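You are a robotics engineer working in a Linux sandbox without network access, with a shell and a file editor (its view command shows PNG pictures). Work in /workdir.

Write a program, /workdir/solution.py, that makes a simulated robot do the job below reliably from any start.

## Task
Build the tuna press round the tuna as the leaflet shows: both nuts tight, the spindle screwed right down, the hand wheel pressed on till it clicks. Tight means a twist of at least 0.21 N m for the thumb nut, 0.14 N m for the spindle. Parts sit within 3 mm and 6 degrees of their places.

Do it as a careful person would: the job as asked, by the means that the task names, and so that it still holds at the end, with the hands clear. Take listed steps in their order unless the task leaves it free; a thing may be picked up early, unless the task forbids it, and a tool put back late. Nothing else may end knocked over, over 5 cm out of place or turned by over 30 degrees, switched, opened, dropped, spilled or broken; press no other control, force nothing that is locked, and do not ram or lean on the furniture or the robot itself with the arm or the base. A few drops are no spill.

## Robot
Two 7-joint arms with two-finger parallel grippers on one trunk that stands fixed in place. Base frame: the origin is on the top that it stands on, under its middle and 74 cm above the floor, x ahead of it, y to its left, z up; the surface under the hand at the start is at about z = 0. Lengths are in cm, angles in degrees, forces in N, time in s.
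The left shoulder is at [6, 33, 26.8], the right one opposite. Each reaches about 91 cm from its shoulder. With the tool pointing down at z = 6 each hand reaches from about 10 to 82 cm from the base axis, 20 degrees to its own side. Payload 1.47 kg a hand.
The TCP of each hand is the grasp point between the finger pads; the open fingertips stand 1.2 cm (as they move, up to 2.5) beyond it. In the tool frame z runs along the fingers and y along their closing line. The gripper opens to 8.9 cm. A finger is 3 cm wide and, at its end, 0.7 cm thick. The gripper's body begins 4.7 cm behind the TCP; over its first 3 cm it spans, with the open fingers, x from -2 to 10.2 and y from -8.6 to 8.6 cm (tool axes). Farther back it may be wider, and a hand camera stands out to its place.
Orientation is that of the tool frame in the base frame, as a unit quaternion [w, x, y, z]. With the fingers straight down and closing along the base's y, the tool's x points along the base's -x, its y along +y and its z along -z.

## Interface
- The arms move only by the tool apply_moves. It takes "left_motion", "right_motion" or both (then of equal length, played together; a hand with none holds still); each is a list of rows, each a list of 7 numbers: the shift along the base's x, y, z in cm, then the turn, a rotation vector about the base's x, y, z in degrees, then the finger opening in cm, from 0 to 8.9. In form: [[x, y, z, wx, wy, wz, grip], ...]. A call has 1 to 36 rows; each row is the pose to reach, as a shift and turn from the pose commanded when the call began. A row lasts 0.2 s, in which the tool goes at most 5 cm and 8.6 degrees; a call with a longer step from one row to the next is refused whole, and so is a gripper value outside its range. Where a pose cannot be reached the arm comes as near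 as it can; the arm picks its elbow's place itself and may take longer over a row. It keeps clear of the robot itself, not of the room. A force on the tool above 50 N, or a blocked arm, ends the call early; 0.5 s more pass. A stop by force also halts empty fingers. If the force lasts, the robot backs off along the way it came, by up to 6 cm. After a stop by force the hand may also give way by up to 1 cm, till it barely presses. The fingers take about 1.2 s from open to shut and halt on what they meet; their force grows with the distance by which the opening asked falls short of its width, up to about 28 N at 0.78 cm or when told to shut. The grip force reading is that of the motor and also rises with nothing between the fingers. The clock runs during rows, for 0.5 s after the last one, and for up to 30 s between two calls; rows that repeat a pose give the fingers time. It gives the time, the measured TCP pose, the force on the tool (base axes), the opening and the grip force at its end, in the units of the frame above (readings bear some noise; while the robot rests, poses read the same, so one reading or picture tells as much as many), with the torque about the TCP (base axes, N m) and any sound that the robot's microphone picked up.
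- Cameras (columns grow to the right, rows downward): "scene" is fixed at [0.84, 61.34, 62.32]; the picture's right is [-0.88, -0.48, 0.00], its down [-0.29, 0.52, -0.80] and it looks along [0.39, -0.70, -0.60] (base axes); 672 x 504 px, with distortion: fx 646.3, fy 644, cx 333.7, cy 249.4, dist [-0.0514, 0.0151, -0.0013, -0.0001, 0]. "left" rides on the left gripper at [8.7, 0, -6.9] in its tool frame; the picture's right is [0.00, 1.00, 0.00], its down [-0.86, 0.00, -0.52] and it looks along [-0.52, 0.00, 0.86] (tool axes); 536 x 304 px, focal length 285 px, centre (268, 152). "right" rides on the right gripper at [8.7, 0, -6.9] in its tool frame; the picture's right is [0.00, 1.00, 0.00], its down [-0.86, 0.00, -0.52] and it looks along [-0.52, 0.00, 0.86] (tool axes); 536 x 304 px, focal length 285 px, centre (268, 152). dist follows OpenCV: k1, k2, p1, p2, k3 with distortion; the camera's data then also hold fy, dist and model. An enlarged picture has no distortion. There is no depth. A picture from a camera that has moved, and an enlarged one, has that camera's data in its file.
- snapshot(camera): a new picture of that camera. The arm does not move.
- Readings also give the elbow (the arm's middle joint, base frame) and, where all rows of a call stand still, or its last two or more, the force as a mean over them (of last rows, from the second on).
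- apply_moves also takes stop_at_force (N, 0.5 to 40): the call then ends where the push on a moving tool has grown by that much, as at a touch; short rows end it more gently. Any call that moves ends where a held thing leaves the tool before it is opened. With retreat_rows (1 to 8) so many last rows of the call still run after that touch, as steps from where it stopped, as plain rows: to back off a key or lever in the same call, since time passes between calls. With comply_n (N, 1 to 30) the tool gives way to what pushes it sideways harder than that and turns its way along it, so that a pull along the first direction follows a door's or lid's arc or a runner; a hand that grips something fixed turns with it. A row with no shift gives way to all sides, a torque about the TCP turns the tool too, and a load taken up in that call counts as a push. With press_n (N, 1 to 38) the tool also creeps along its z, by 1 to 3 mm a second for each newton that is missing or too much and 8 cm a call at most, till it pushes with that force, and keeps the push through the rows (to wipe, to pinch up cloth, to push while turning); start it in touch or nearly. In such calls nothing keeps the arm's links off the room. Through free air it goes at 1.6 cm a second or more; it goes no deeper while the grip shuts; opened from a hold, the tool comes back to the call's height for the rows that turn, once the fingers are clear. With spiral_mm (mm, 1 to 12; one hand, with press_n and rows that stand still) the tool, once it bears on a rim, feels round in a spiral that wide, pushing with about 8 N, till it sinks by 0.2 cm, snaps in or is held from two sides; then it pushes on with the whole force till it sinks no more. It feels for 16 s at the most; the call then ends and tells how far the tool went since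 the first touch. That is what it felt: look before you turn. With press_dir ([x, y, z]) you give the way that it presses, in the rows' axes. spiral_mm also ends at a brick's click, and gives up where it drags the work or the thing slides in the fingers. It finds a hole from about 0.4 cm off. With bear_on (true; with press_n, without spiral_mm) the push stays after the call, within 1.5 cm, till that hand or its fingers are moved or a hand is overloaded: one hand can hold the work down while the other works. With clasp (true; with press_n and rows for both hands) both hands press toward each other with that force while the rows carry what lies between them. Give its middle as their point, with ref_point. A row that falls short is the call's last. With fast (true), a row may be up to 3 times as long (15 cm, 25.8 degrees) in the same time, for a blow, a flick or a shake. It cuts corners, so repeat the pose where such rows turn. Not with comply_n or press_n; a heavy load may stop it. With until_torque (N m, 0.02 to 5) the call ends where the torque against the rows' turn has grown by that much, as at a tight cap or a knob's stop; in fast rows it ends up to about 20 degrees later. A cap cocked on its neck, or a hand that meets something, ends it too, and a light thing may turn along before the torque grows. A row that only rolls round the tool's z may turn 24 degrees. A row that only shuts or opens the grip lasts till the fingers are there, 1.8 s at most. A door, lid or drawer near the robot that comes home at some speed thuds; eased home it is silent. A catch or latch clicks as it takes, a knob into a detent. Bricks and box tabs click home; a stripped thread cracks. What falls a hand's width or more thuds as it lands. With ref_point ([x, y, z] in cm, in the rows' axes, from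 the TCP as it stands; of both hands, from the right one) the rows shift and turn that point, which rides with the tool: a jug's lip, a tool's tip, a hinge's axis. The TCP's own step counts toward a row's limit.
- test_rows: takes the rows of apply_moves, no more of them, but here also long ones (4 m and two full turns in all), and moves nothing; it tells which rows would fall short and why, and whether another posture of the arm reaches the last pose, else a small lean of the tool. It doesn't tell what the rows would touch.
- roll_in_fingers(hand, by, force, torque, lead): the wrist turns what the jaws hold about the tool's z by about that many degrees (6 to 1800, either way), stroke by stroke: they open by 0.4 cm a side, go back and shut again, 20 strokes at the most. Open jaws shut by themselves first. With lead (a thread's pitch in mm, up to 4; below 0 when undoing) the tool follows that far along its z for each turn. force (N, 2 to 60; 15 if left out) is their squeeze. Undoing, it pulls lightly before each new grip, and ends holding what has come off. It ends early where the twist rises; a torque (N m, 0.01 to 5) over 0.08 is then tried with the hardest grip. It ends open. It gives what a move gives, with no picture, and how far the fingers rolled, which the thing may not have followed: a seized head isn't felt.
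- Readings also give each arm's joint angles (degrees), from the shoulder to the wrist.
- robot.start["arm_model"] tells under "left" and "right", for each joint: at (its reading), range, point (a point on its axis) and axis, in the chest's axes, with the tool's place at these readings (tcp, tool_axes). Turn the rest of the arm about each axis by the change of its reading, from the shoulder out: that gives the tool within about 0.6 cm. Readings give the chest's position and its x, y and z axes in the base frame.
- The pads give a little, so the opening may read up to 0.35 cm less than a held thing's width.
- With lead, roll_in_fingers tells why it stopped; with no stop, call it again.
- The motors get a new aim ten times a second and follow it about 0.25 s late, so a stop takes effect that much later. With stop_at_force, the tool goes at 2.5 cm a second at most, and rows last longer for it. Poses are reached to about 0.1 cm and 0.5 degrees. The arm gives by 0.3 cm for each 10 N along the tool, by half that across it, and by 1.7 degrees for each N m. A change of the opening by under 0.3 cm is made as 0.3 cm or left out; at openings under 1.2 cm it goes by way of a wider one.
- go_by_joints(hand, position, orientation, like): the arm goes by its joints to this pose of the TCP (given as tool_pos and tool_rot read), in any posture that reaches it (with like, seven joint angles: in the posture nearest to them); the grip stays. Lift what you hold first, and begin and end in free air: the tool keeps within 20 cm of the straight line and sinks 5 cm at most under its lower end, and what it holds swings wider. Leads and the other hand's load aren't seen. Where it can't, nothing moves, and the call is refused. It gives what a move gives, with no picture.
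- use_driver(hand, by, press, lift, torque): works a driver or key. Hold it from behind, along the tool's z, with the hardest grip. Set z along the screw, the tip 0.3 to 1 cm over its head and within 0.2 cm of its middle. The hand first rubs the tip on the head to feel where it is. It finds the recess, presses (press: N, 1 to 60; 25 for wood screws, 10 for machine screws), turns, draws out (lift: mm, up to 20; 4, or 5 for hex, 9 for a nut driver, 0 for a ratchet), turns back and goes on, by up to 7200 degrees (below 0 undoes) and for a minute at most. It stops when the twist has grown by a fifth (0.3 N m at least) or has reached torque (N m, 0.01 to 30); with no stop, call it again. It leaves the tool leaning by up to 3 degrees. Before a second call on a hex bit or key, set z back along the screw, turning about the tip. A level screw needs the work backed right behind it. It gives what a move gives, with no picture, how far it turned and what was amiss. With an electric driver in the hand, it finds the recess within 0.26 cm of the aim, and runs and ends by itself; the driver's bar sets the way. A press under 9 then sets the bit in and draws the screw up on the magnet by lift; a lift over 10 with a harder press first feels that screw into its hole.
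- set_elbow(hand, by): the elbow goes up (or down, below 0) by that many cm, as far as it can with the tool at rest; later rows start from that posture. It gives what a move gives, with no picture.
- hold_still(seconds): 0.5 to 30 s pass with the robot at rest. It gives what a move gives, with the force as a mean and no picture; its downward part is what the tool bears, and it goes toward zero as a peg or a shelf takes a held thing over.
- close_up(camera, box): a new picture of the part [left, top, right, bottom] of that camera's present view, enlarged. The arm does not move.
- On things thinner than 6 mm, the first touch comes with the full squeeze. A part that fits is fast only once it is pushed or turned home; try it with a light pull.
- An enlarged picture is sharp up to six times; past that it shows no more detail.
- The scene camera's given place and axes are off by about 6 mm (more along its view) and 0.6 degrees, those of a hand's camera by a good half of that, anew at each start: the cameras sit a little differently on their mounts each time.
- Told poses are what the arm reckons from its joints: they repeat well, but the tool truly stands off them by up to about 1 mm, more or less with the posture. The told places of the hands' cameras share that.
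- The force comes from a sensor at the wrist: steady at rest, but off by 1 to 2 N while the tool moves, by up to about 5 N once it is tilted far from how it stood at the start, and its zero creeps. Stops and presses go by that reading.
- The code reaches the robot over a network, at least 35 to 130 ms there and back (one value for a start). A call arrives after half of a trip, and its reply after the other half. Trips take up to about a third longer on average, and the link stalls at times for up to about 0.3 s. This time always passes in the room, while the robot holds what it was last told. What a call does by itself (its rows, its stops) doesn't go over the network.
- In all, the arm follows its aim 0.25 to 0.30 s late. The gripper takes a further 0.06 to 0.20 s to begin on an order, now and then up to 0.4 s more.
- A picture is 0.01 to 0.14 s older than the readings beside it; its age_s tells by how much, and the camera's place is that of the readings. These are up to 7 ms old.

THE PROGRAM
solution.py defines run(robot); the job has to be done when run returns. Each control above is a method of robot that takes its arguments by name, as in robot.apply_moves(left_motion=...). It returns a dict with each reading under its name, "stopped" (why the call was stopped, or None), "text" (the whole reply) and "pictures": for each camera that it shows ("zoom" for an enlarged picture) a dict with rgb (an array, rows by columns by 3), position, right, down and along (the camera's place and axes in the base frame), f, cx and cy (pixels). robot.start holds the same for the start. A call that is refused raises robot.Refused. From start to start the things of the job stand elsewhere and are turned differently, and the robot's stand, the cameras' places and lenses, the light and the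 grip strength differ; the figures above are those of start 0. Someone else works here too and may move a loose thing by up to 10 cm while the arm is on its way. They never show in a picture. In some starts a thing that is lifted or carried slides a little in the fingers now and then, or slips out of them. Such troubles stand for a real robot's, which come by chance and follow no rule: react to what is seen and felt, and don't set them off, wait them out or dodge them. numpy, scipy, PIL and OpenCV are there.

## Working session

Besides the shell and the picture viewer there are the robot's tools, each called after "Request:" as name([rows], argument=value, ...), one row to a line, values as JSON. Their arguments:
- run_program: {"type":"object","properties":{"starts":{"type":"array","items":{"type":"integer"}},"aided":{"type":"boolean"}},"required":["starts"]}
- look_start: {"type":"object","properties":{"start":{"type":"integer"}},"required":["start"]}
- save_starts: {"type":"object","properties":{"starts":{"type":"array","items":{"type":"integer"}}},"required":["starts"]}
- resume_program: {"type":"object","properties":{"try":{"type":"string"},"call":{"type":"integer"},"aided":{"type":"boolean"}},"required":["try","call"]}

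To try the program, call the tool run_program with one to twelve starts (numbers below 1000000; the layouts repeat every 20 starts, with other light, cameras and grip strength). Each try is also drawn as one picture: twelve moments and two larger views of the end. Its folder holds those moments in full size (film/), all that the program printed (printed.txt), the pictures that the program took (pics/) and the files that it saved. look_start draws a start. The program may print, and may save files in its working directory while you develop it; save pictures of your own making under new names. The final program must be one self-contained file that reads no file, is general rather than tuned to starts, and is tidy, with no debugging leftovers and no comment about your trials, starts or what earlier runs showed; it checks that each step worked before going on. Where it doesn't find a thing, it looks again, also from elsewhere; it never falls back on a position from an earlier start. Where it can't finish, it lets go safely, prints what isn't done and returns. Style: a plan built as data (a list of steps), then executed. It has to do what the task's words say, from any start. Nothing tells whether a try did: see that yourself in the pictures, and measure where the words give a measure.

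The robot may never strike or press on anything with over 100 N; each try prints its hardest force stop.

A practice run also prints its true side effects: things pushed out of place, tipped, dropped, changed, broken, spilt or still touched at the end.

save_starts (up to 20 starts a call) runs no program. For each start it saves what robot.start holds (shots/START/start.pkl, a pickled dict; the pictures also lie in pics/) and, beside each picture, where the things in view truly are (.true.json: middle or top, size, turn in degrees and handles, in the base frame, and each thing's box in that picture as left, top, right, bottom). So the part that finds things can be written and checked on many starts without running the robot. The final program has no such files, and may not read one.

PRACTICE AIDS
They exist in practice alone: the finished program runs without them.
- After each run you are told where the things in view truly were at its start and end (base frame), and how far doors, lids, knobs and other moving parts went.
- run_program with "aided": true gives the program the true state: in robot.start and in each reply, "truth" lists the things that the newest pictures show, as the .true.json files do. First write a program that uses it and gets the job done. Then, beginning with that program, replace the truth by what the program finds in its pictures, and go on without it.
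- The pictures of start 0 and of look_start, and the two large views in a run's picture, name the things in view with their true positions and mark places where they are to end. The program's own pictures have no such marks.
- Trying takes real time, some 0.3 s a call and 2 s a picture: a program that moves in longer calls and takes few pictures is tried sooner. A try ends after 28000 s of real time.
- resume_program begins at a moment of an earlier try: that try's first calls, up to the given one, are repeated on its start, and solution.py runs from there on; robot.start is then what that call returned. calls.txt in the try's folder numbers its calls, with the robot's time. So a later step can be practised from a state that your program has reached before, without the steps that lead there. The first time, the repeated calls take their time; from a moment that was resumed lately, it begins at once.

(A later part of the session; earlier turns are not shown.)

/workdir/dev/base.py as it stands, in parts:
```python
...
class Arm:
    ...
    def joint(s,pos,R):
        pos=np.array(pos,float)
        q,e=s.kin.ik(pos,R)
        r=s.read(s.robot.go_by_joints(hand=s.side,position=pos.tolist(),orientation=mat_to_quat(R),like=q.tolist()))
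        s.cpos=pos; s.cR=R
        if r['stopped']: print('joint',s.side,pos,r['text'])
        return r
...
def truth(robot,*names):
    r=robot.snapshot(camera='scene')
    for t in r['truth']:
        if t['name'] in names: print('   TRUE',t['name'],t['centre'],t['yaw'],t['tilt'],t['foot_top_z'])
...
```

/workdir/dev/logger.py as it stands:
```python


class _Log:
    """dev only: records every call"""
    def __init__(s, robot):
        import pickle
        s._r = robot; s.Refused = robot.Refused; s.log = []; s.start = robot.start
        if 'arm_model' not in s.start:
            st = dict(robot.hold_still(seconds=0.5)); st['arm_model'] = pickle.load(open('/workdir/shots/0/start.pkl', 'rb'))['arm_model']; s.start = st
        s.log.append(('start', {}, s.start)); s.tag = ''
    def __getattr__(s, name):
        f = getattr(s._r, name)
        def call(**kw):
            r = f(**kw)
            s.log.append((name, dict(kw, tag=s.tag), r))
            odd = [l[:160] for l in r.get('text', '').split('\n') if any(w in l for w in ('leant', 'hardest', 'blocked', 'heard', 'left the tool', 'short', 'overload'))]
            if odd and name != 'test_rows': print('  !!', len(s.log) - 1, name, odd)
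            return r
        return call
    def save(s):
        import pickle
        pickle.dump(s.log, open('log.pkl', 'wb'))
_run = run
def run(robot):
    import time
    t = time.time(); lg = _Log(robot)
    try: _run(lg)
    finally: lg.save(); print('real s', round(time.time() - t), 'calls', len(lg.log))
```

Request:
run_program(starts=[0,1,2,3,4,5,6,7,8,9], aided=true)

```text
start 0: the program ran to its end; ended at 37 s after 31 calls; force stops 0; side effects: none; picture: runs/012_start0/film.png
truly, at the start (base frame, cm): drip dish middle [35.0, 12.0, 2.2], turned -90.0 degrees; drain block middle [34.0, 24.0, 2.3], turned -90.0 degrees; cake of tuna middle [44.6, 15.1, 2.7], turned -93.0 degrees; perforated sleeve middle [45.7, 7.0, 4.4], turned 149.0 degrees; plunger middle [26.8, -23.9, 2.9], turned 10.0 degrees; bridge bar middle [47.5, -33.5, 3.3], turned -90.0 degrees; spacer tube middle [40.0, -33.0, 5.9], turned -90.0 degrees; spacer tube middle [40.0, -39.0, 5.9], turned -90.0 degrees; thumb nut middle [29.4, -32.8, 2.0], turned 16.0 degrees; thumb nut middle [35.4, -43.1, 2.0], turned 175.0 degrees; spindle middle [41.7, -19.7, 2.7], turned 133.0 degrees; hand wheel middle [43.7, -6.9, 2.1], turned 89.0 degrees; press plinth middle [31.0, -8.0, 8.5], turned -90.0 degrees; press parts board middle [36.0, -8.0, 1.4], turned -90.0 degrees; tuna press leaflet middle [62.3, -11.3, 13.3], turned -90.0 degrees
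truly, at the end (base frame, cm): drip dish middle [35.0, 12.0, 2.2], turned -90.0 degrees; drain block middle [34.0, 24.0, 2.3], turned -90.0 degrees; cake of tuna middle [44.6, 15.1, 2.7], turned -93.0 degrees; perforated sleeve middle [45.7, 7.0, 4.4], turned 149.0 degrees; plunger middle [26.8, -23.9, 2.9], turned 10.0 degrees; bridge bar middle [47.5, -33.5, 3.3], turned -90.0 degrees; spacer tube middle [40.0, -33.0, 5.9], turned -90.0 degrees; spacer tube middle [40.0, -39.0, 5.9], turned -90.0 degrees; thumb nut middle [29.4, -32.8, 2.0], turned 16.0 degrees; thumb nut middle [35.4, -43.1, 2.0], turned 175.0 degrees; spindle middle [41.7, -19.7, 2.7], turned 133.0 degrees; hand wheel middle [43.7, -6.9, 2.1], turned 89.0 degrees; press plinth middle [31.0, -8.0, 8.5], turned -90.0 degrees; press parts board middle [36.0, -8.0, 1.4], turned -90.0 degrees; tuna press leaflet middle [62.3, -11.3, 13.3], turned -90.0 degrees
real s 27 calls 32

start 1: the program ran to its end; ended at 40 s after 31 calls; force stops 0; side effects: none; picture: runs/012_start1/film.png
truly, at the start (base frame, cm): drip dish middle [35.0, 12.0, 2.2], turned -90.0 degrees; drain block middle [35.7, 22.2, 2.3], turned 6.0 degrees; cake of tuna middle [47.3, 9.1, 2.7], turned -54.0 degrees; perforated sleeve middle [52.3, 21.0, 4.1], turned -81.0 degrees; plunger middle [27.5, -26.9, 2.9], turned -18.0 degrees; bridge bar middle [47.5, -33.5, 3.3], turned -90.0 degrees; spacer tube middle [40.0, -33.0, 5.9], turned -90.0 degrees; spacer tube middle [40.0, -39.0, 5.9], turned -90.0 degrees; thumb nut middle [26.3, -34.9, 2.0], turned 137.0 degrees; thumb nut middle [25.9, -41.0, 2.0], turned -52.0 degrees; spindle middle [40.0, -25.0, 3.6], turned -90.0 degrees; hand wheel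 middle [45.3, -16.9, 2.1], turned -58.0 degrees; press plinth middle [31.0, -8.0, 8.5], turned -90.0 degrees; press parts board middle [36.0, -8.0, 1.4], turned -90.0 degrees; tuna press leaflet middle [62.4, -11.1, 13.3], turned -90.0 degrees
truly, at the end (base frame, cm): drip dish middle [35.0, 12.0, 2.2], turned -90.0 degrees; drain block middle [35.7, 22.2, 2.3], turned 6.0 degrees; cake of tuna middle [47.3, 9.1, 2.7], turned -54.0 degrees; perforated sleeve middle [52.3, 21.0, 4.1], turned -81.0 degrees; plunger middle [27.5, -26.9, 2.9], turned -18.0 degrees; bridge bar middle [47.5, -33.5, 3.3], turned -90.0 degrees; spacer tube middle [40.0, -33.0, 5.9], turned -90.0 degrees; spacer tube middle [40.0, -39.0, 5.9], turned -90.0 degrees; thumb nut middle [26.3, -34.9, 2.0], turned 137.0 degrees; thumb nut middle [25.9, -41.0, 2.0], turned -52.0 degrees; spindle middle [40.0, -25.0, 3.6], turned -90.0 degrees; hand wheel middle [45.3, -16.9, 2.1], turned -58.0 degrees; press plinth middle [31.0, -8.0, 8.5], turned -90.0 degrees; press parts board middle [36.0, -8.0, 1.4], turned -90.0 degrees; tuna press leaflet middle [62.4, -11.1, 13.3], turned -90.0 degrees
real s 30 calls 32

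start 2: the program ran to its end; ended at 40 s after 31 calls; force stops 0; side effects: none; picture: runs/012_start2/film.png
truly, at the start (base frame, cm): drip dish middle [35.0, 17.0, 2.2], turned -90.0 degrees; drain block middle [34.0, 29.0, 2.3], turned -90.0 degrees; cake of tuna middle [47.4, 17.5, 2.7], turned 35.0 degrees; perforated sleeve middle [52.8, 27.2, 4.0], turned -48.0 degrees; plunger middle [35.7, -41.6, 2.9], turned 78.0 degrees; bridge bar middle [47.5, -28.5, 3.3], turned -90.0 degrees; spacer tube middle [40.0, -28.0, 5.9], turned -90.0 degrees; spacer tube middle [40.0, -34.0, 5.9], turned -90.0 degrees; thumb nut middle [22.6, -22.1, 2.0], turned 134.0 degrees; thumb nut middle [35.3, -31.7, 2.0], turned -169.0 degrees; spindle middle [38.5, -17.2, 2.7], turned 160.0 degrees; hand wheel middle [44.4, -9.9, 2.1], turned 28.0 degrees; press plinth middle [31.0, -3.0, 8.5], turned -90.0 degrees; press parts board middle [36.0, -3.0, 1.4], turned -90.0 degrees; tuna press leaflet middle [63.0, -3.0, 13.3], turned -90.0 degrees
truly, at the end (base frame, cm): drip dish middle [35.0, 17.0, 2.2], turned -90.0 degrees; drain block middle [34.0, 29.0, 2.3], turned -90.0 degrees; cake of tuna middle [47.4, 17.5, 2.7], turned 35.0 degrees; perforated sleeve middle [52.8, 27.2, 4.0], turned -48.0 degrees; plunger middle [35.7, -41.6, 2.9], turned 78.0 degrees; bridge bar middle [47.5, -28.5, 3.3], turned -90.0 degrees; spacer tube middle [40.0, -28.0, 5.9], turned -90.0 degrees; spacer tube middle [40.0, -34.0, 5.9], turned -90.0 degrees; thumb nut middle [22.6, -22.1, 2.0], turned 134.0 degrees; thumb nut middle [35.3, -31.7, 2.0], turned -169.0 degrees; spindle middle [38.5, -17.2, 2.7], turned 160.0 degrees; hand wheel middle [44.4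, -9.9, 2.1], turned 28.0 degrees; press plinth middle [31.0, -3.0, 8.5], turned -90.0 degrees; press parts board middle [36.0, -3.0, 1.4], turned -90.0 degrees; tuna press leaflet middle [63.0, -3.0, 13.3], turned -90.0 degrees
real s 30 calls 32

start 3: the program ran to its end; ended at 41 s after 31 calls; force stops 0; side effects: none; picture: runs/012_start3/film.png
truly, at the start (base frame, cm): drip dish middle [29.3, 15.9, 2.2], turned 6.0 degrees; drain block middle [33.9, 29.3, 2.3], turned -156.0 degrees; cake of tuna middle [41.0, 16.0, 2.7], turned -90.0 degrees; perforated sleeve middle [47.4, 29.6, 4.1], turned 171.0 degrees; plunger middle [27.2, -39.5, 2.9], turned -133.0 degrees; bridge bar middle [42.5, -28.5, 3.3], turned -90.0 degrees; spacer tube middle [35.0, -28.0, 5.9], turned -90.0 degrees; spacer tube middle [35.0, -34.0, 5.9], turned -90.0 degrees; thumb nut middle [23.9, -29.8, 2.0], turned -170.0 degrees; thumb nut middle [18.7, -32.3, 2.0], turned -89.0 degrees; spindle middle [36.4, -16.6, 2.7], turned 133.0 degrees; hand wheel middle [44.2, -10.3, 2.1], turned 0.0 degrees; tuna press leaflet middle [58.0, -3.0, 13.3], turned -90.0 degrees; press plinth middle [26.0, -3.0, 8.5], turned -90.0 degrees; press parts board middle [31.0, -3.0, 1.4], turned -90.0 degrees
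truly, at the end (base frame, cm): drip dish middle [29.3, 15.9, 2.2], turned 6.0 degrees; drain block middle [33.9, 29.3, 2.3], turned -156.0 degrees; cake of tuna middle [41.0, 16.0, 2.7], turned -90.0 degrees; perforated sleeve middle [47.4, 29.6, 4.1], turned 171.0 degrees; plunger middle [27.2, -39.5, 2.9], turned -133.0 degrees; bridge bar middle [42.5, -28.5, 3.3], turned -90.0 degrees; spacer tube middle [35.0, -28.0, 5.9], turned -90.0 degrees; spacer tube middle [35.0, -34.0, 5.9], turned -90.0 degrees; thumb nut middle [23.9, -29.8, 2.0], turned -170.0 degrees; thumb nut middle [18.7, -32.3, 2.0], turned -89.0 degrees; spindle middle [36.4, -16.6, 2.7], turned 133.0 degrees; hand wheel middle [44.2, -10.3, 2.1], turned 0.0 degrees; press plinth middle [26.0, -3.0, 8.5], turned -90.0 degrees; press parts board middle [31.0, -3.0, 1.4], turned -90.0 degrees; tuna press leaflet middle [58.0, -3.0, 13.3], turned -90.0 degrees
real s 30 calls 32

start 4: the program ran to its end; ended at 41 s after 31 calls; force stops 0; side effects: none; picture: runs/012_start4/film.png
truly, at the start (base frame, cm): drip dish middle [30.0, 22.0, 2.2], turned -90.0 degrees; drain block middle [29.0, 34.0, 2.3], turned -90.0 degrees; cake of tuna middle [39.8, 19.0, 2.7], turned -176.0 degrees; perforated sleeve middle [42.8, 35.5, 4.4], turned 40.0 degrees; plunger middle [27.7, -22.0, 2.9], turned 99.0 degrees; bridge bar middle [42.5, -23.5, 3.3], turned -90.0 degrees; spacer tube middle [35.0, -23.0, 5.9], turned -90.0 degrees; spacer tube middle [35.0, -29.0, 5.9], turned -90.0 degrees; thumb nut middle [17.3, -17.8, 2.0], turned -68.0 degrees; thumb nut middle [23.4, -28.1, 2.0], turned 95.0 degrees; spindle middle [26.4, -15.3, 2.7], turned -125.0 degrees; hand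 wheel middle [39.2, -1.6, 2.1], turned -107.0 degrees; tuna press leaflet middle [57.8, 0.1, 13.3], turned -91.0 degrees; press parts board middle [31.0, 2.0, 1.4], turned -90.0 degrees; press plinth middle [26.0, 2.0, 8.5], turned -90.0 degrees
truly, at the end (base frame, cm): drip dish middle [30.0, 22.0, 2.2], turned -90.0 degrees; drain block middle [29.0, 34.0, 2.3], turned -90.0 degrees; cake of tuna middle [39.8, 19.0, 2.7], turned -176.0 degrees; perforated sleeve middle [42.8, 35.5, 4.4], turned 40.0 degrees; plunger middle [27.7, -22.0, 2.9], turned 99.0 degrees; bridge bar middle [42.5, -23.5, 3.3], turned -90.0 degrees; spacer tube middle [35.0, -23.0, 5.9], turned -90.0 degrees; spacer tube middle [35.0, -29.0, 5.9], turned -90.0 degrees; thumb nut middle [17.3, -17.8, 2.0], turned -68.0 degrees; thumb nut middle [23.4, -28.1, 2.0], turned 95.0 degrees; spindle middle [26.4, -15.3, 2.7], turned -125.0 degrees; hand wheel middle [39.2, -1.6, 2.1], turned -107.0 degrees; press plinth middle [26.0, 2.0, 8.5], turned -90.0 degrees; press parts board middle [31.0, 2.0, 1.4], turned -90.0 degrees; tuna press leaflet middle [57.8, 0.1, 13.3], turned -91.0 degrees
real s 31 calls 32

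start 5: the program ran to its end; ended at 40 s after 31 calls; force stops 0; side effects: none; picture: runs/012_start5/film.png
truly, at the start (base frame, cm): drip dish middle [30.0, 22.0, 2.2], turned -90.0 degrees; drain block middle [29.3, 31.2, 2.3], turned 88.0 degrees; cake of tuna middle [40.8, 17.7, 2.7], turned -170.0 degrees; perforated sleeve middle [41.3, 26.1, 4.4], turned 9.0 degrees; plunger middle [20.4, -27.6, 2.9], turned -170.0 degrees; bridge bar middle [42.5, -23.5, 3.3], turned -90.0 degrees; spacer tube middle [35.0, -23.0, 5.9], turned -90.0 degrees; spacer tube middle [35.0, -29.0, 5.9], turned -90.0 degrees; thumb nut middle [19.3, -20.8, 2.0], turned 70.0 degrees; thumb nut middle [30.5, -30.7, 2.0], turned 70.0 degrees; spindle middle [35.0, -15.0, 3.6], turned -90.0 degrees; hand wheel middle [40.6, 4.1, 2.1], turned 135.0 degrees; press plinth middle [26.0, 2.0, 8.5], turned -90.0 degrees; press parts board middle [31.0, 2.0, 1.4], turned -90.0 degrees; tuna press leaflet middle [57.9, 1.3, 13.3], turned -91.0 degrees
truly, at the end (base frame, cm): drip dish middle [30.0, 22.0, 2.2], turned -90.0 degrees; drain block middle [29.3, 31.2, 2.3], turned 88.0 degrees; cake of tuna middle [40.8, 17.7, 2.7], turned -170.0 degrees; perforated sleeve middle [41.3, 26.1, 4.4], turned 9.0 degrees; plunger middle [20.4, -27.6, 2.9], turned -170.0 degrees; bridge bar middle [42.5, -23.5, 3.3], turned -90.0 degrees; spacer tube middle [35.0, -23.0, 5.9], turned -90.0 degrees; spacer tube middle [35.0, -29.0, 5.9], turned -90.0 degrees; thumb nut middle [19.3, -20.8, 2.0], turned 70.0 degrees; thumb nut middle [30.5, -30.7, 2.0], turned 70.0 degrees; spindle middle [35.0, -15.0, 3.6], turned -90.0 degrees; hand wheel middle [40.6, 4.1,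 2.1], turned 135.0 degrees; press plinth middle [26.0, 2.0, 8.5], turned -90.0 degrees; press parts board middle [31.0, 2.0, 1.4], turned -90.0 degrees; tuna press leaflet middle [57.9, 1.3, 13.3], turned -91.0 degrees
real s 30 calls 32

start 6: the program ran to its end; ended at 42 s after 31 calls; force stops 0; side effects: none; picture: runs/012_start6/film.png
truly, at the start (base frame, cm): drip dish middle [28.8, 17.6, 2.2], turned -18.0 degrees; drain block middle [37.8, 30.8, 2.3], turned -105.0 degrees; cake of tuna middle [44.0, 19.0, 2.7], turned 73.0 degrees; perforated sleeve middle [47.9, 31.2, 3.9], turned 82.0 degrees; plunger middle [17.4, -20.9, 2.9], turned -112.0 degrees; bridge bar middle [42.5, -28.5, 3.3], turned -90.0 degrees; spacer tube middle [35.0, -28.0, 5.9], turned -90.0 degrees; spacer tube middle [35.0, -34.0, 5.9], turned -90.0 degrees; thumb nut middle [23.6, -28.0, 2.0], turned 19.0 degrees; thumb nut middle [24.4, -37.8, 2.0], turned -166.0 degrees; spindle middle [36.6, -23.2, 2.7], turned 24.0 degrees; hand wheel middle [40.9, 2.6, 2.1], turned 84.0 degrees; tuna press leaflet middle [58.2, -3.1, 13.3], turned -90.0 degrees; press plinth middle [26.0, -3.0, 8.5], turned -90.0 degrees; press parts board middle [31.0, -3.0, 1.4], turned -90.0 degrees
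truly, at the end (base frame, cm): drip dish middle [28.8, 17.6, 2.2], turned -18.0 degrees; drain block middle [37.8, 30.8, 2.3], turned -105.0 degrees; cake of tuna middle [44.0, 19.0, 2.7], turned 73.0 degrees; perforated sleeve middle [47.9, 31.2, 3.9], turned 82.0 degrees; plunger middle [17.4, -20.9, 2.9], turned -112.0 degrees; bridge bar middle [42.5, -28.5, 3.3], turned -90.0 degrees; spacer tube middle [35.0, -28.0, 5.9], turned -90.0 degrees; spacer tube middle [35.0, -34.0, 5.9], turned -90.0 degrees; thumb nut middle [23.6, -28.0, 2.0], turned 19.0 degrees; spindle middle [36.6, -23.2, 2.7], turned 24.0 degrees; hand wheel middle [40.9, 2.6, 2.1], turned 84.0 degrees; press plinth middle [26.0, -3.0, 8.5], turned -90.0 degrees; press parts board middle [31.0, -3.0, 1.4], turned -90.0 degrees; tuna press leaflet middle [58.2, -3.1, 13.3], turned -90.0 degrees
real s 31 calls 32

start 7: the program ran to its end; ended at 40 s after 31 calls; force stops 0; side effects: none; picture: runs/012_start7/film.png
truly, at the start (base frame, cm): drip dish middle [35.0, 12.0, 2.2], turned -90.0 degrees; drain block middle [47.1, 0.2, 2.3], turned -95.0 degrees; cake of tuna middle [47.1, 8.9, 2.7], turned 144.0 degrees; perforated sleeve middle [53.0, 20.1, 3.9], turned 12.0 degrees; plunger middle [42.6, -47.7, 2.9], turned -3.0 degrees; bridge bar middle [47.5, -33.5, 3.3], turned -90.0 degrees; spacer tube middle [40.0, -33.0, 5.9], turned -90.0 degrees; spacer tube middle [40.0, -39.0, 5.9], turned -90.0 degrees; thumb nut middle [32.6, -37.4, 2.0], turned 171.0 degrees; thumb nut middle [24.8, -39.4, 2.0], turned -57.0 degrees; spindle middle [35.4, -28.4, 2.7], turned -174.0 degrees; hand wheel middle [45.2, -17.7, 2.1], turned 176.0 degrees; press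 plinth middle [31.0, -8.0, 8.5], turned -90.0 degrees; press parts board middle [36.0, -8.0, 1.4], turned -90.0 degrees; tuna press leaflet middle [62.6, -6.9, 13.3], turned -90.0 degrees
truly, at the end (base frame, cm): drip dish middle [35.0, 12.0, 2.2], turned -90.0 degrees; drain block middle [47.1, 0.2, 2.3], turned -95.0 degrees; cake of tuna middle [47.1, 8.9, 2.7], turned 144.0 degrees; perforated sleeve middle [53.0, 20.1, 3.9], turned 12.0 degrees; plunger middle [42.6, -47.7, 2.9], turned -3.0 degrees; bridge bar middle [47.5, -33.5, 3.3], turned -90.0 degrees; spacer tube middle [40.0, -33.0, 5.9], turned -90.0 degrees; spacer tube middle [40.0, -39.0, 5.9], turned -90.0 degrees; thumb nut middle [32.6, -37.4, 2.0], turned 171.0 degrees; thumb nut middle [24.8, -39.4, 2.0], turned -57.0 degrees; spindle middle [35.4, -28.4, 2.7], turned -174.0 degrees; hand wheel middle [45.2, -17.7, 2.1], turned 176.0 degrees; press plinth middle [31.0, -8.0, 8.5], turned -90.0 degrees; press parts board middle [36.0, -8.0, 1.4], turned -90.0 degrees; tuna press leaflet middle [62.6, -6.9, 13.3], turned -90.0 degrees
real s 29 calls 32

start 8: the program ran to its end; ended at 42 s after 31 calls; force stops 0; side effects: none; picture: runs/012_start8/film.png
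truly, at the start (base frame, cm): drip dish middle [33.2, 10.9, 2.2], turned -88.0 degrees; drain block middle [54.1, 25.2, 1.1], turned -28.0 degrees; cake of tuna middle [48.5, 13.0, 2.7], turned 90.0 degrees; perforated sleeve middle [45.0, 22.0, 4.4], turned -90.0 degrees; bridge bar middle [47.5, -33.5, 3.3], turned -90.0 degrees; spacer tube middle [40.0, -33.0, 5.9], turned -90.0 degrees; spacer tube middle [40.0, -39.0, 5.9], turned -90.0 degrees; thumb nut middle [35.3, -38.0, 2.0], turned -118.0 degrees; thumb nut middle [36.6, -43.8, 2.0], turned -73.0 degrees; spindle middle [40.0, -25.0, 3.6], turned -90.0 degrees; hand wheel middle [44.6, -5.4, 2.1], turned -25.0 degrees; press plinth middle [31.0, -8.0, 8.5], turned -90.0 degrees; press parts board middle [36.0, -8.0, 1.4], turned -90.0 degrees; tuna press leaflet middle [63.0, -8.0, 13.3], turned -90.0 degrees
truly, at the end (base frame, cm): drip dish middle [33.2, 10.9, 2.2], turned -88.0 degrees; drain block middle [54.1, 25.2, 1.1], turned -28.0 degrees; cake of tuna middle [48.5, 13.0, 2.7], turned 90.0 degrees; perforated sleeve middle [45.0, 22.0, 4.4], turned -90.0 degrees; plunger middle [22.2, -34.2, 2.9], turned -134.0 degrees; bridge bar middle [47.5, -33.5, 3.3], turned -90.0 degrees; spacer tube middle [40.0, -33.0, 5.9], turned -90.0 degrees; spacer tube middle [40.0, -39.0, 5.9], turned -90.0 degrees; thumb nut middle [35.3, -38.0, 2.0], turned -118.0 degrees; thumb nut middle [36.6, -43.8, 2.0], turned -73.0 degrees; spindle middle [40.0, -25.0, 3.6], turned -90.0 degrees; hand wheel middle [44.6, -5.4, 2.1], turned -25.0 degrees; press plinth middle [31.0, -8.0, 8.5], turned -90.0 degrees; press parts board middle [36.0, -8.0, 1.4], turned -90.0 degrees; tuna press leaflet middle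 [63.0, -8.0, 13.3], turned -90.0 degrees
real s 30 calls 32

start 9: the program ran to its end; ended at 37 s after 31 calls; force stops 0; side effects: none; picture: runs/012_start9/film.png
truly, at the start (base frame, cm): drip dish middle [33.6, 11.7, 2.2], turned -76.0 degrees; drain block middle [37.7, 24.9, 2.3], turned -59.0 degrees; cake of tuna middle [47.5, 7.7, 2.7], turned 154.0 degrees; perforated sleeve middle [47.3, 25.5, 4.4], turned -77.0 degrees; plunger middle [30.1, -32.4, 2.9], turned 81.0 degrees; bridge bar middle [47.5, -33.5, 3.3], turned -90.0 degrees; spacer tube middle [40.0, -33.0, 5.9], turned -90.0 degrees; spacer tube middle [40.0, -39.0, 5.9], turned -90.0 degrees; thumb nut middle [23.7, -37.9, 2.0], turned 146.0 degrees; thumb nut middle [24.4, -45.4, 2.0], turned -36.0 degrees; spindle middle [40.6, -22.3, 2.7], turned -42.0 degrees; hand wheel middle [47.3, -15.6, 2.1], turned -47.0 degrees; press plinth middle [31.0, -8.0, 8.5], turned -90.0 degrees; press parts board middle [36.0, -8.0, 1.4], turned -90.0 degrees; tuna press leaflet middle [63.0, -8.0, 13.3], turned -90.0 degrees
truly, at the end (base frame, cm): drip dish middle [33.6, 11.7, 2.2], turned -76.0 degrees; drain block middle [37.7, 24.9, 2.3], turned -59.0 degrees; cake of tuna middle [47.5, 7.7, 2.7], turned 154.0 degrees; perforated sleeve middle [47.3, 25.5, 4.4], turned -77.0 degrees; plunger middle [30.1, -32.4, 2.9], turned 81.0 degrees; bridge bar middle [47.5, -33.5, 3.3], turned -90.0 degrees; spacer tube middle [40.0, -33.0, 5.9], turned -90.0 degrees; spacer tube middle [40.0, -39.0, 5.9], turned -90.0 degrees; thumb nut middle [23.7, -37.9, 2.0], turned 146.0 degrees; thumb nut middle [24.4, -45.4, 2.0], turned -36.0 degrees; spindle middle [40.6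, -22.3, 2.7], turned -42.0 degrees; hand wheel middle [47.3, -15.6, 2.1], turned -47.0 degrees; press plinth middle [31.0, -8.0, 8.5], turned -90.0 degrees; press parts board middle [36.0, -8.0, 1.4], turned -90.0 degrees; tuna press leaflet middle [63.0, -8.0, 13.3], turned -90.0 degrees
real s 27 calls 32
```

```bash
cd /workdir
ls runs/012_start0; cat > dev/lg.py <<'E'
import pickle, numpy as np, glob
from PIL import Image
def load(run): return pickle.load(open(f'/workdir/runs/{run}/log.pkl','rb'))
def pics(log,tag=None):
    out=[]; last={}
    for i,(n,kw,r) in enumerate(log):
        if n in('close_up','snapshot') and (tag is None or kw.get('tag','').startswith(tag)):
            p=dict(list(r['pictures'].values())[0]); p['side']=kw['camera']; p['truth']=r.get('truth'); p['i']=i; p['tag']=kw.get('tag'); p['state']=last; out.append(p)
        if 'left_tool_pos' in r: last=r
    return out
def mont(ims,cols,path='/tmp/m.png',scale=1):
    ims=[Image.fromarray(np.ascontiguousarray(i)) for i in ims]
    if scale!=1: ims=[i.resize((int(i.width*scale),int(i.height*scale)),Image.LANCZOS) for i in ims]
    w=max(i.width for i in ims);h=max(i.height for i in ims)
    W=Image.new('RGB',(w*cols,h*((len(ims)+cols-1)//cols)))
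    for j,i in enumerate(ims): W.paste(i,((j%cols)*w,(j//cols)*h))
    W.save(path)
E
cd dev; python3 -c "
from lg import *
l=load('012_start3'); mont([p['rgb'] for p in pics(l,'survey')]+[p['rgb'] for p in pics(l,'calib')][:7],3)
print([ (n,list(r.get('pictures',{}))) for n,k,r in l[:5]])"
```

```text
calls.txt
film
film.png
log.pkl
pics
printed.txt
solution.py
[('start', ['scene', 'right', 'left']), ('go_by_joints', []), ('close_up', ['zoom']), ('go_by_joints', []), ('close_up', ['zoom'])]
```

View /tmp/m.png

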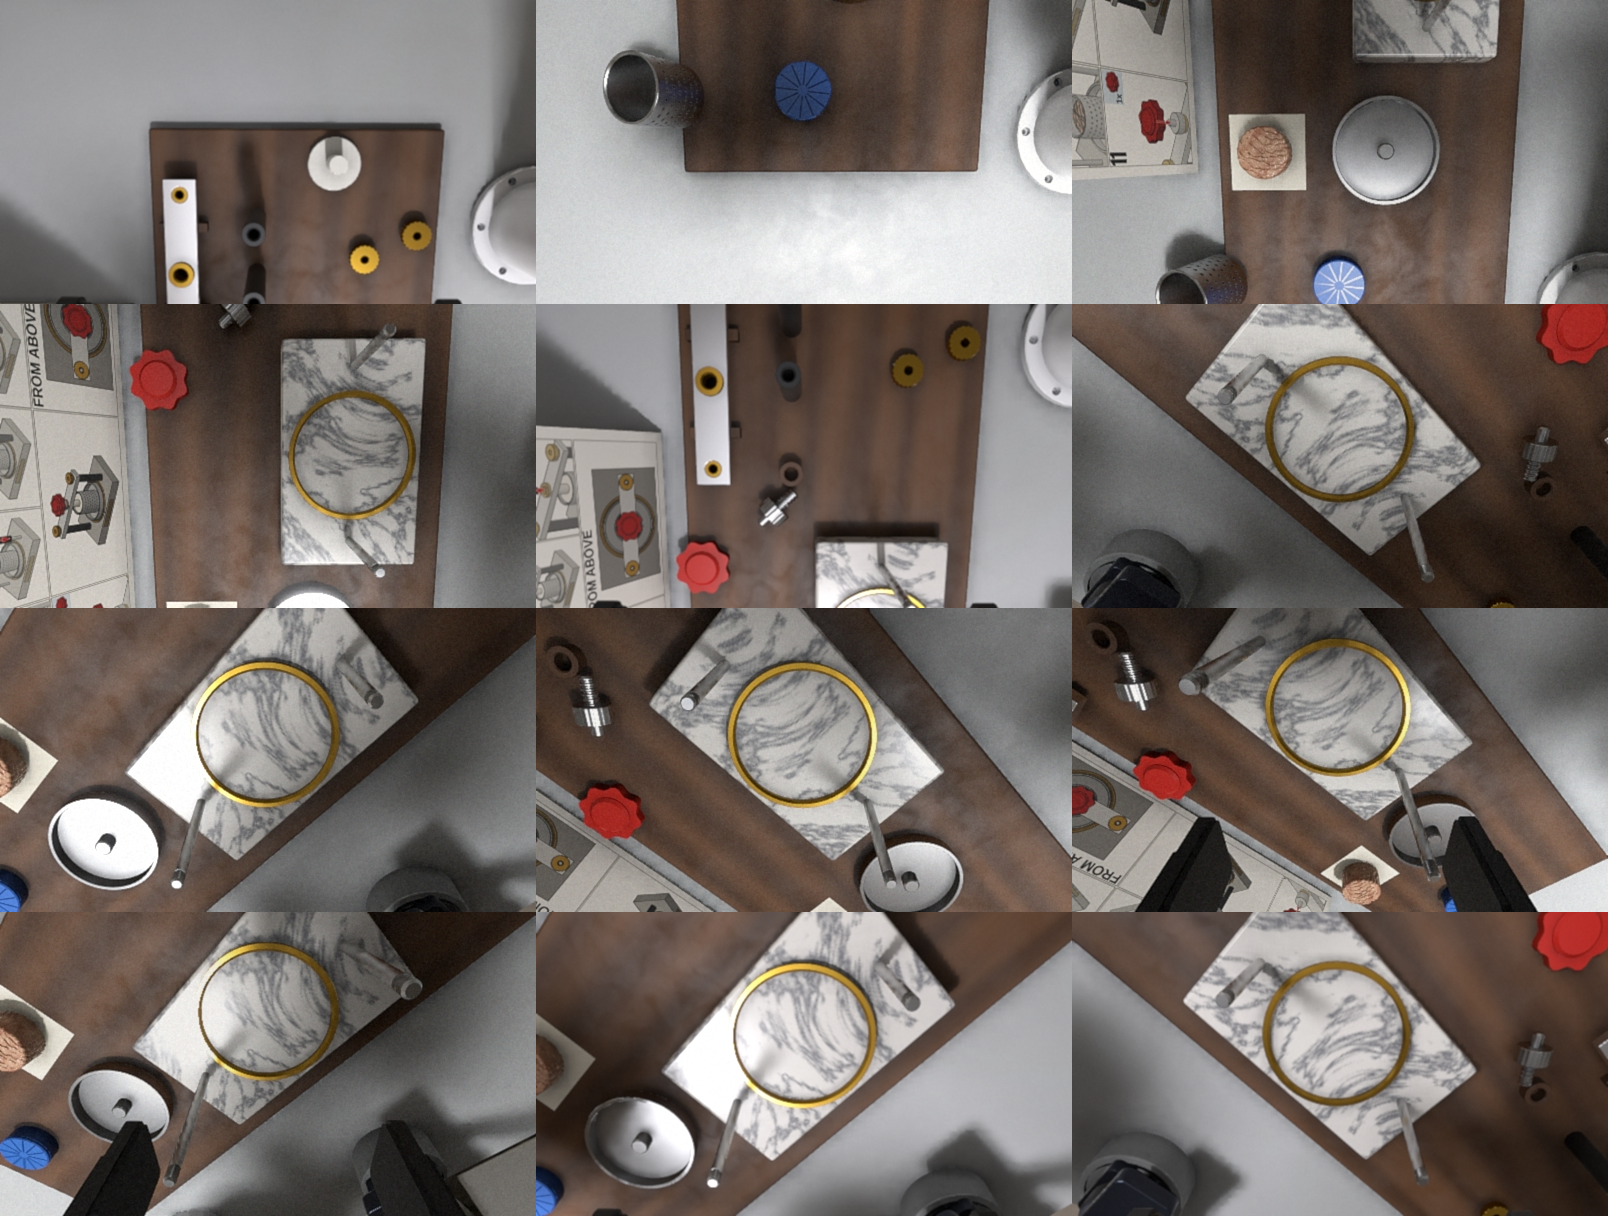

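```bash
cd /workdir/dev; cat > v0.py <<'E'
import numpy as np, cv2
from scipy.spatial.transform import Rotation as Rot
from scipy.optimize import least_squares
np.set_printoptions(suppress=True,linewidth=200,precision=3)
def unit(v):
    v=np.asarray(v,float); return v/np.linalg.norm(v,axis=-1,keepdims=True)
class View:
    def __init__(s,pic,mount=np.zeros(6)):
        s.rgb=np.asarray(pic['rgb']); s.f=pic['f']; s.c=np.array([pic['cx'],pic['cy']])-0.5
        s.told=np.array(pic['position'],float),np.array([pic['right'],pic['down'],pic['along']],float).T
        s.img=cv2.GaussianBlur(s.rgb.astype(np.float32),(0,0),0.7); s.set(mount)
    def set(s,m):
        p,A=s.told; s.pos=p+A@m[:3]; s.A=A@Rot.from_rotvec(m[3:],degrees=True).as_matrix()
    def project(s,P):
        q=(np.asarray(P)-s.pos)@s.A; return s.c+s.f*q[...,:2]/q[...,2:]
    def on_plane(s,uv,z):
        uv=np.asarray(uv,float); d=np.concatenate([(uv-s.c)/s.f,np.ones(uv.shape[:-1]+(1,))],-1)@s.A.T
        return s.pos+d*((z-s.pos[2])/d[...,2:])
def sample(img,uv):
    uv=uv.astype(np.float32); return cv2.remap(img,uv[...,0],uv[...,1],cv2.INTER_LINEAR,borderMode=cv2.BORDER_REPLICATE)
def edges(v,P,N,reach,img,signed):
    """P points, N outward 3D normals (perp. to tangent T); returns found uv, normal, strength"""
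    P,T=P
    uv=v.project(P); t=unit(v.project(P+.01*T)-uv); n=np.c_[t[:,1],-t[:,0]]
    n*=np.sign(np.sum(n*(v.project(P+.01*N)-uv),1))[:,None]
    s=np.arange(-reach-1,reach+1.01,.5)
    prof=np.mean([sample(img,uv[:,None]+s[:,None]*n[:,None]+k*t[:,None]) for k in(-1.5,0,1.5)],0)
    g=prof[:,2:]-prof[:,:-2]; s=s[1:-1]
    g=np.maximum(g,0) if signed else np.linalg.norm(g,axis=2)
    k=np.argmax((g*np.exp(-.5*(s/reach)**2))[:,1:-1],1)+1; i=np.arange(len(k))
    a,b,c=g[i,k-1],g[i,k],g[i,k+1]; d=np.clip(.5*(a-c)/np.minimum(a-2*b+c,-1e-6),-1,1)
    h,w=img.shape[:2]; ok=(uv[:,0]>reach+2)&(uv[:,0]<w-reach-3)&(uv[:,1]>reach+2)&(uv[:,1]<h-reach-3)
    return uv+(s[k]+.5*d)[:,None]*n,n,b*ok
def press_model(v,x,G):
    C=np.array([x[0],x[1],0]); a=np.linspace(0,2*np.pi,90,endpoint=False); e=np.c_[np.cos(a),np.sin(a),0*a]; t=np.c_[-e[:,1],e[:,0],0*a]
    ri,ro,h,L,W=G[:5]; up=np.array([0,0,1.])
    face=lambda P,N:np.sum((v.pos0-P)*N,1)>0
    Po=C+ro*e; Po[:,2]=np.where(face(v.C0+5.8*e,e),4.2,4.2+h); Pi=C+ri*e; Pi[:,2]=np.where(face(v.C0+5.3*e,-e),4.2,4.2+h)
    R=Rot.from_euler('z',x[2],degrees=True).as_matrix(); Ps=[];Ts=[];Ns=[]
    for n,t_,d,l in(([1,0,0],[0,1,0],W,L),([-1,0,0],[0,1,0],W,L),([0,1,0],[1,0,0],L,W),([0,-1,0],[1,0,0],L,W)):
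        n=R@n;t_=R@t_; u=np.linspace(-.9,.9,30)[:,None]; P=C+n*d+u*l*t_; N=np.tile(n,(30,1)); P[:,2]=np.where(face(v.C0+n*8.5*np.ones((30,1))*(d>8)+n*6.5*(d<8)+n*2*(d>8),N),1.2,4.2); Ps.append(P);Ns.append(N);Ts.append(np.tile(t_,(30,1)))
    return [(Po,t,-e),(Pi,t,e),(np.vstack(Ps),np.vstack(Ts),np.vstack(Ns))]
E
cat > t1.py <<'E'
from lg import *; from v0 import *
import sys
G0=np.array([5.3,5.8,.4,10.5,6.5])
def calib(ps,C,free=False,G=G0,use=(0,1,2)):
    vs=[View(p) for p in ps]
    x=np.r_[np.zeros(6),C,0,G,0,0]
    for v in vs:
        v.pos0=v.pos.copy(); v.C0=np.r_[C,4.2]; I=v.img
        v.yel=(I[...,0]+I[...,1])/2-I[...,2]; v.yel=-I[...,2]; v.br=-I[...,2]
        v.warm=100*(I[...,0]-I[...,2])/(I[...,0]+I[...,2]+20)
    for it,reach in enumerate((10,6,3,2.5,2.5)):
        obs=[]
        for v in vs:
            v.set(x[:6])
            for k,(P,T,N) in enumerate(press_model(v,x[6:9],x[9:14])):
                uv,n,s=edges(v,(P,T),N,reach,v.warm if it<2 else v.br,True)
                obs.append((uv,n,(s>0.3*np.median(s[s>0]))*(k in use)))
        def res(x):
            out=[];j=0
            for v in vs:
                v.set(x[:6])
                for k,(P,T,N) in enumerate(press_model(v,x[6:9],x[9:14])):
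                    uv,n,w=obs[j];j+=1
                    out.append(w*(np.sum((v.project(P)-uv)*n,1)+x[14+(k==2)]))
            return np.r_[np.concatenate(out),(x[9:14]-G)*(0.1 if free and it>1 else 1000),x[14:]*1,x[:6]*.3]
        r=least_squares(res,x,loss='cauchy',f_scale=reach/6); x=r.x
    return x,np.median(abs(r.fun[r.fun!=0])),vs
if __name__=='__main__':
  for s in range(10):
    l=load(f'012_start{s}'); C=[t['centre'] for t in l[0][2]['truth'] if 'plinth' in t['name']][0][:2]
    for side in('left','right'):
        x,e,vs=calib([p for p in pics(l,'calib') if p['side']==side],np.array(C),True)
        print(s,side[0],x[:6],x[6:8]-C,x[8:],round(e,2))
E
python3 t1.py
```

```text
0 l [-0.215 -0.161 -0.666  0.057  0.072 -0.025] [0.059 0.061] [ 0.066  5.323  5.922  0.442 10.623  6.618  0.081 -2.453] 0.2
0 r [-0.339 -0.072 -0.089  0.158  0.213 -0.15 ] [-0.103  0.011] [ 0.098  5.343  5.909  0.52  10.632  6.629  0.065 -2.28 ] 0.19
1 l [ 0.078 -0.136  0.273  0.114  0.057  0.387] [0.019 0.119] [-0.367  5.319  5.912  0.497 10.571  6.576  0.021 -2.124] 0.19
1 r [ 0.072  0.069 -0.021 -0.23   0.027  0.006] [0.06  0.007] [ 0.036  5.295  5.932  0.581 10.582  6.581  0.645 -1.819] 0.19
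2 l [-0.064  0.21  -0.328 -0.009 -0.098  0.077] [0.024 0.003] [-0.202  5.313  5.923  0.492 10.609  6.615  0.179 -2.42 ] 0.17
2 r [ 0.051 -0.013  0.05  -0.14  -0.083  0.386] [0.089 0.113] [-0.577  5.333  5.925  0.544 10.609  6.597  0.218 -1.99 ] 0.23
3 l [ 0.317  0.072 -0.088  0.628 -0.567  1.139] [0.025 0.079] [-1.077  5.28   5.957  0.468 10.594  6.603  0.548 -2.27 ] 0.19
3 r [ 0.188  0.017 -0.341 -0.005 -0.047 -0.165] [-0.066  0.029] [-0.23   5.34   5.892  0.474 10.657  6.664  0.082 -2.588] 0.16
4 l [-0.264  0.168 -0.045 -0.017 -0.262  0.047] [-0.009 -0.04 ] [ 0.046  5.317  5.936  0.565 10.598  6.599  0.243 -2.054] 0.18
4 r [ 0.031 -0.103  0.093  0.144 -0.246  0.417] [ 0.022 -0.074] [-0.379  5.315  5.906  0.599 10.591  6.597  0.258 -2.049] 0.19
5 l [-0.195  0.33  -0.566 -0.058 -0.08   0.202] [0.032 0.082] [ 0.192  5.316  5.922  0.47  10.565  6.569  0.068 -1.999] 0.18
5 r [ 0.197 -0.019  0.119 -0.029  0.114 -0.367] [-0.1   -0.027] [ 0.012  5.28   5.926  0.592 10.568  6.578  0.764 -1.801] 0.17
6 l [ 0.18   0.273  0.2    0.451 -0.437  0.51 ] [0.093 0.018] [-0.477  5.236  5.98   0.592 10.536  6.545  1.229 -1.51 ] 0.24
6 r [ 0.017 -0.19   0.238  0.219  0.213  0.588] [ 0.023 -0.037] [-0.5    5.313  5.914  0.547 10.599  6.602  0.32  -2.163] 0.17
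7 l [ 0.224 -0.128 -0.911  0.001  0.237  0.243] [ 0.028 -0.046] [-0.127  5.346  5.98   0.467 10.634  6.577  0.29  -1.593] 0.25
7 r [-0.322  0.187 -0.528 -0.217 -0.248  0.319] [-0.044  0.092] [-0.3    5.28   5.942  0.52  10.562  6.564  0.81  -1.672] 0.22
8 l [ 0.431 -0.099 -0.09   0.148  0.352 -0.736] [ 0.043 -0.005] [ 0.801  5.292  5.965  0.487 10.551  6.554  0.539 -1.676] 0.21
8 r [-0.062  0.004 -0.125 -0.255  0.082  0.518] [ 0.099 -0.036] [-0.161  5.317  5.9    0.558 10.57   6.572  0.178 -1.939] 0.17
9 l [ 0.091  0.072 -0.174  0.617 -0.359 -0.023] [-0.014  0.011] [-0.025  5.325  5.908  0.53  10.615  6.623  0.026 -2.507] 0.17
9 r [-0.3   -0.163 -0.123  0.202 -0.127  0.408] [ 0.002 -0.047] [-0.34   5.337  5.889  0.511 10.627  6.633 -0.01  -2.468] 0.19
```

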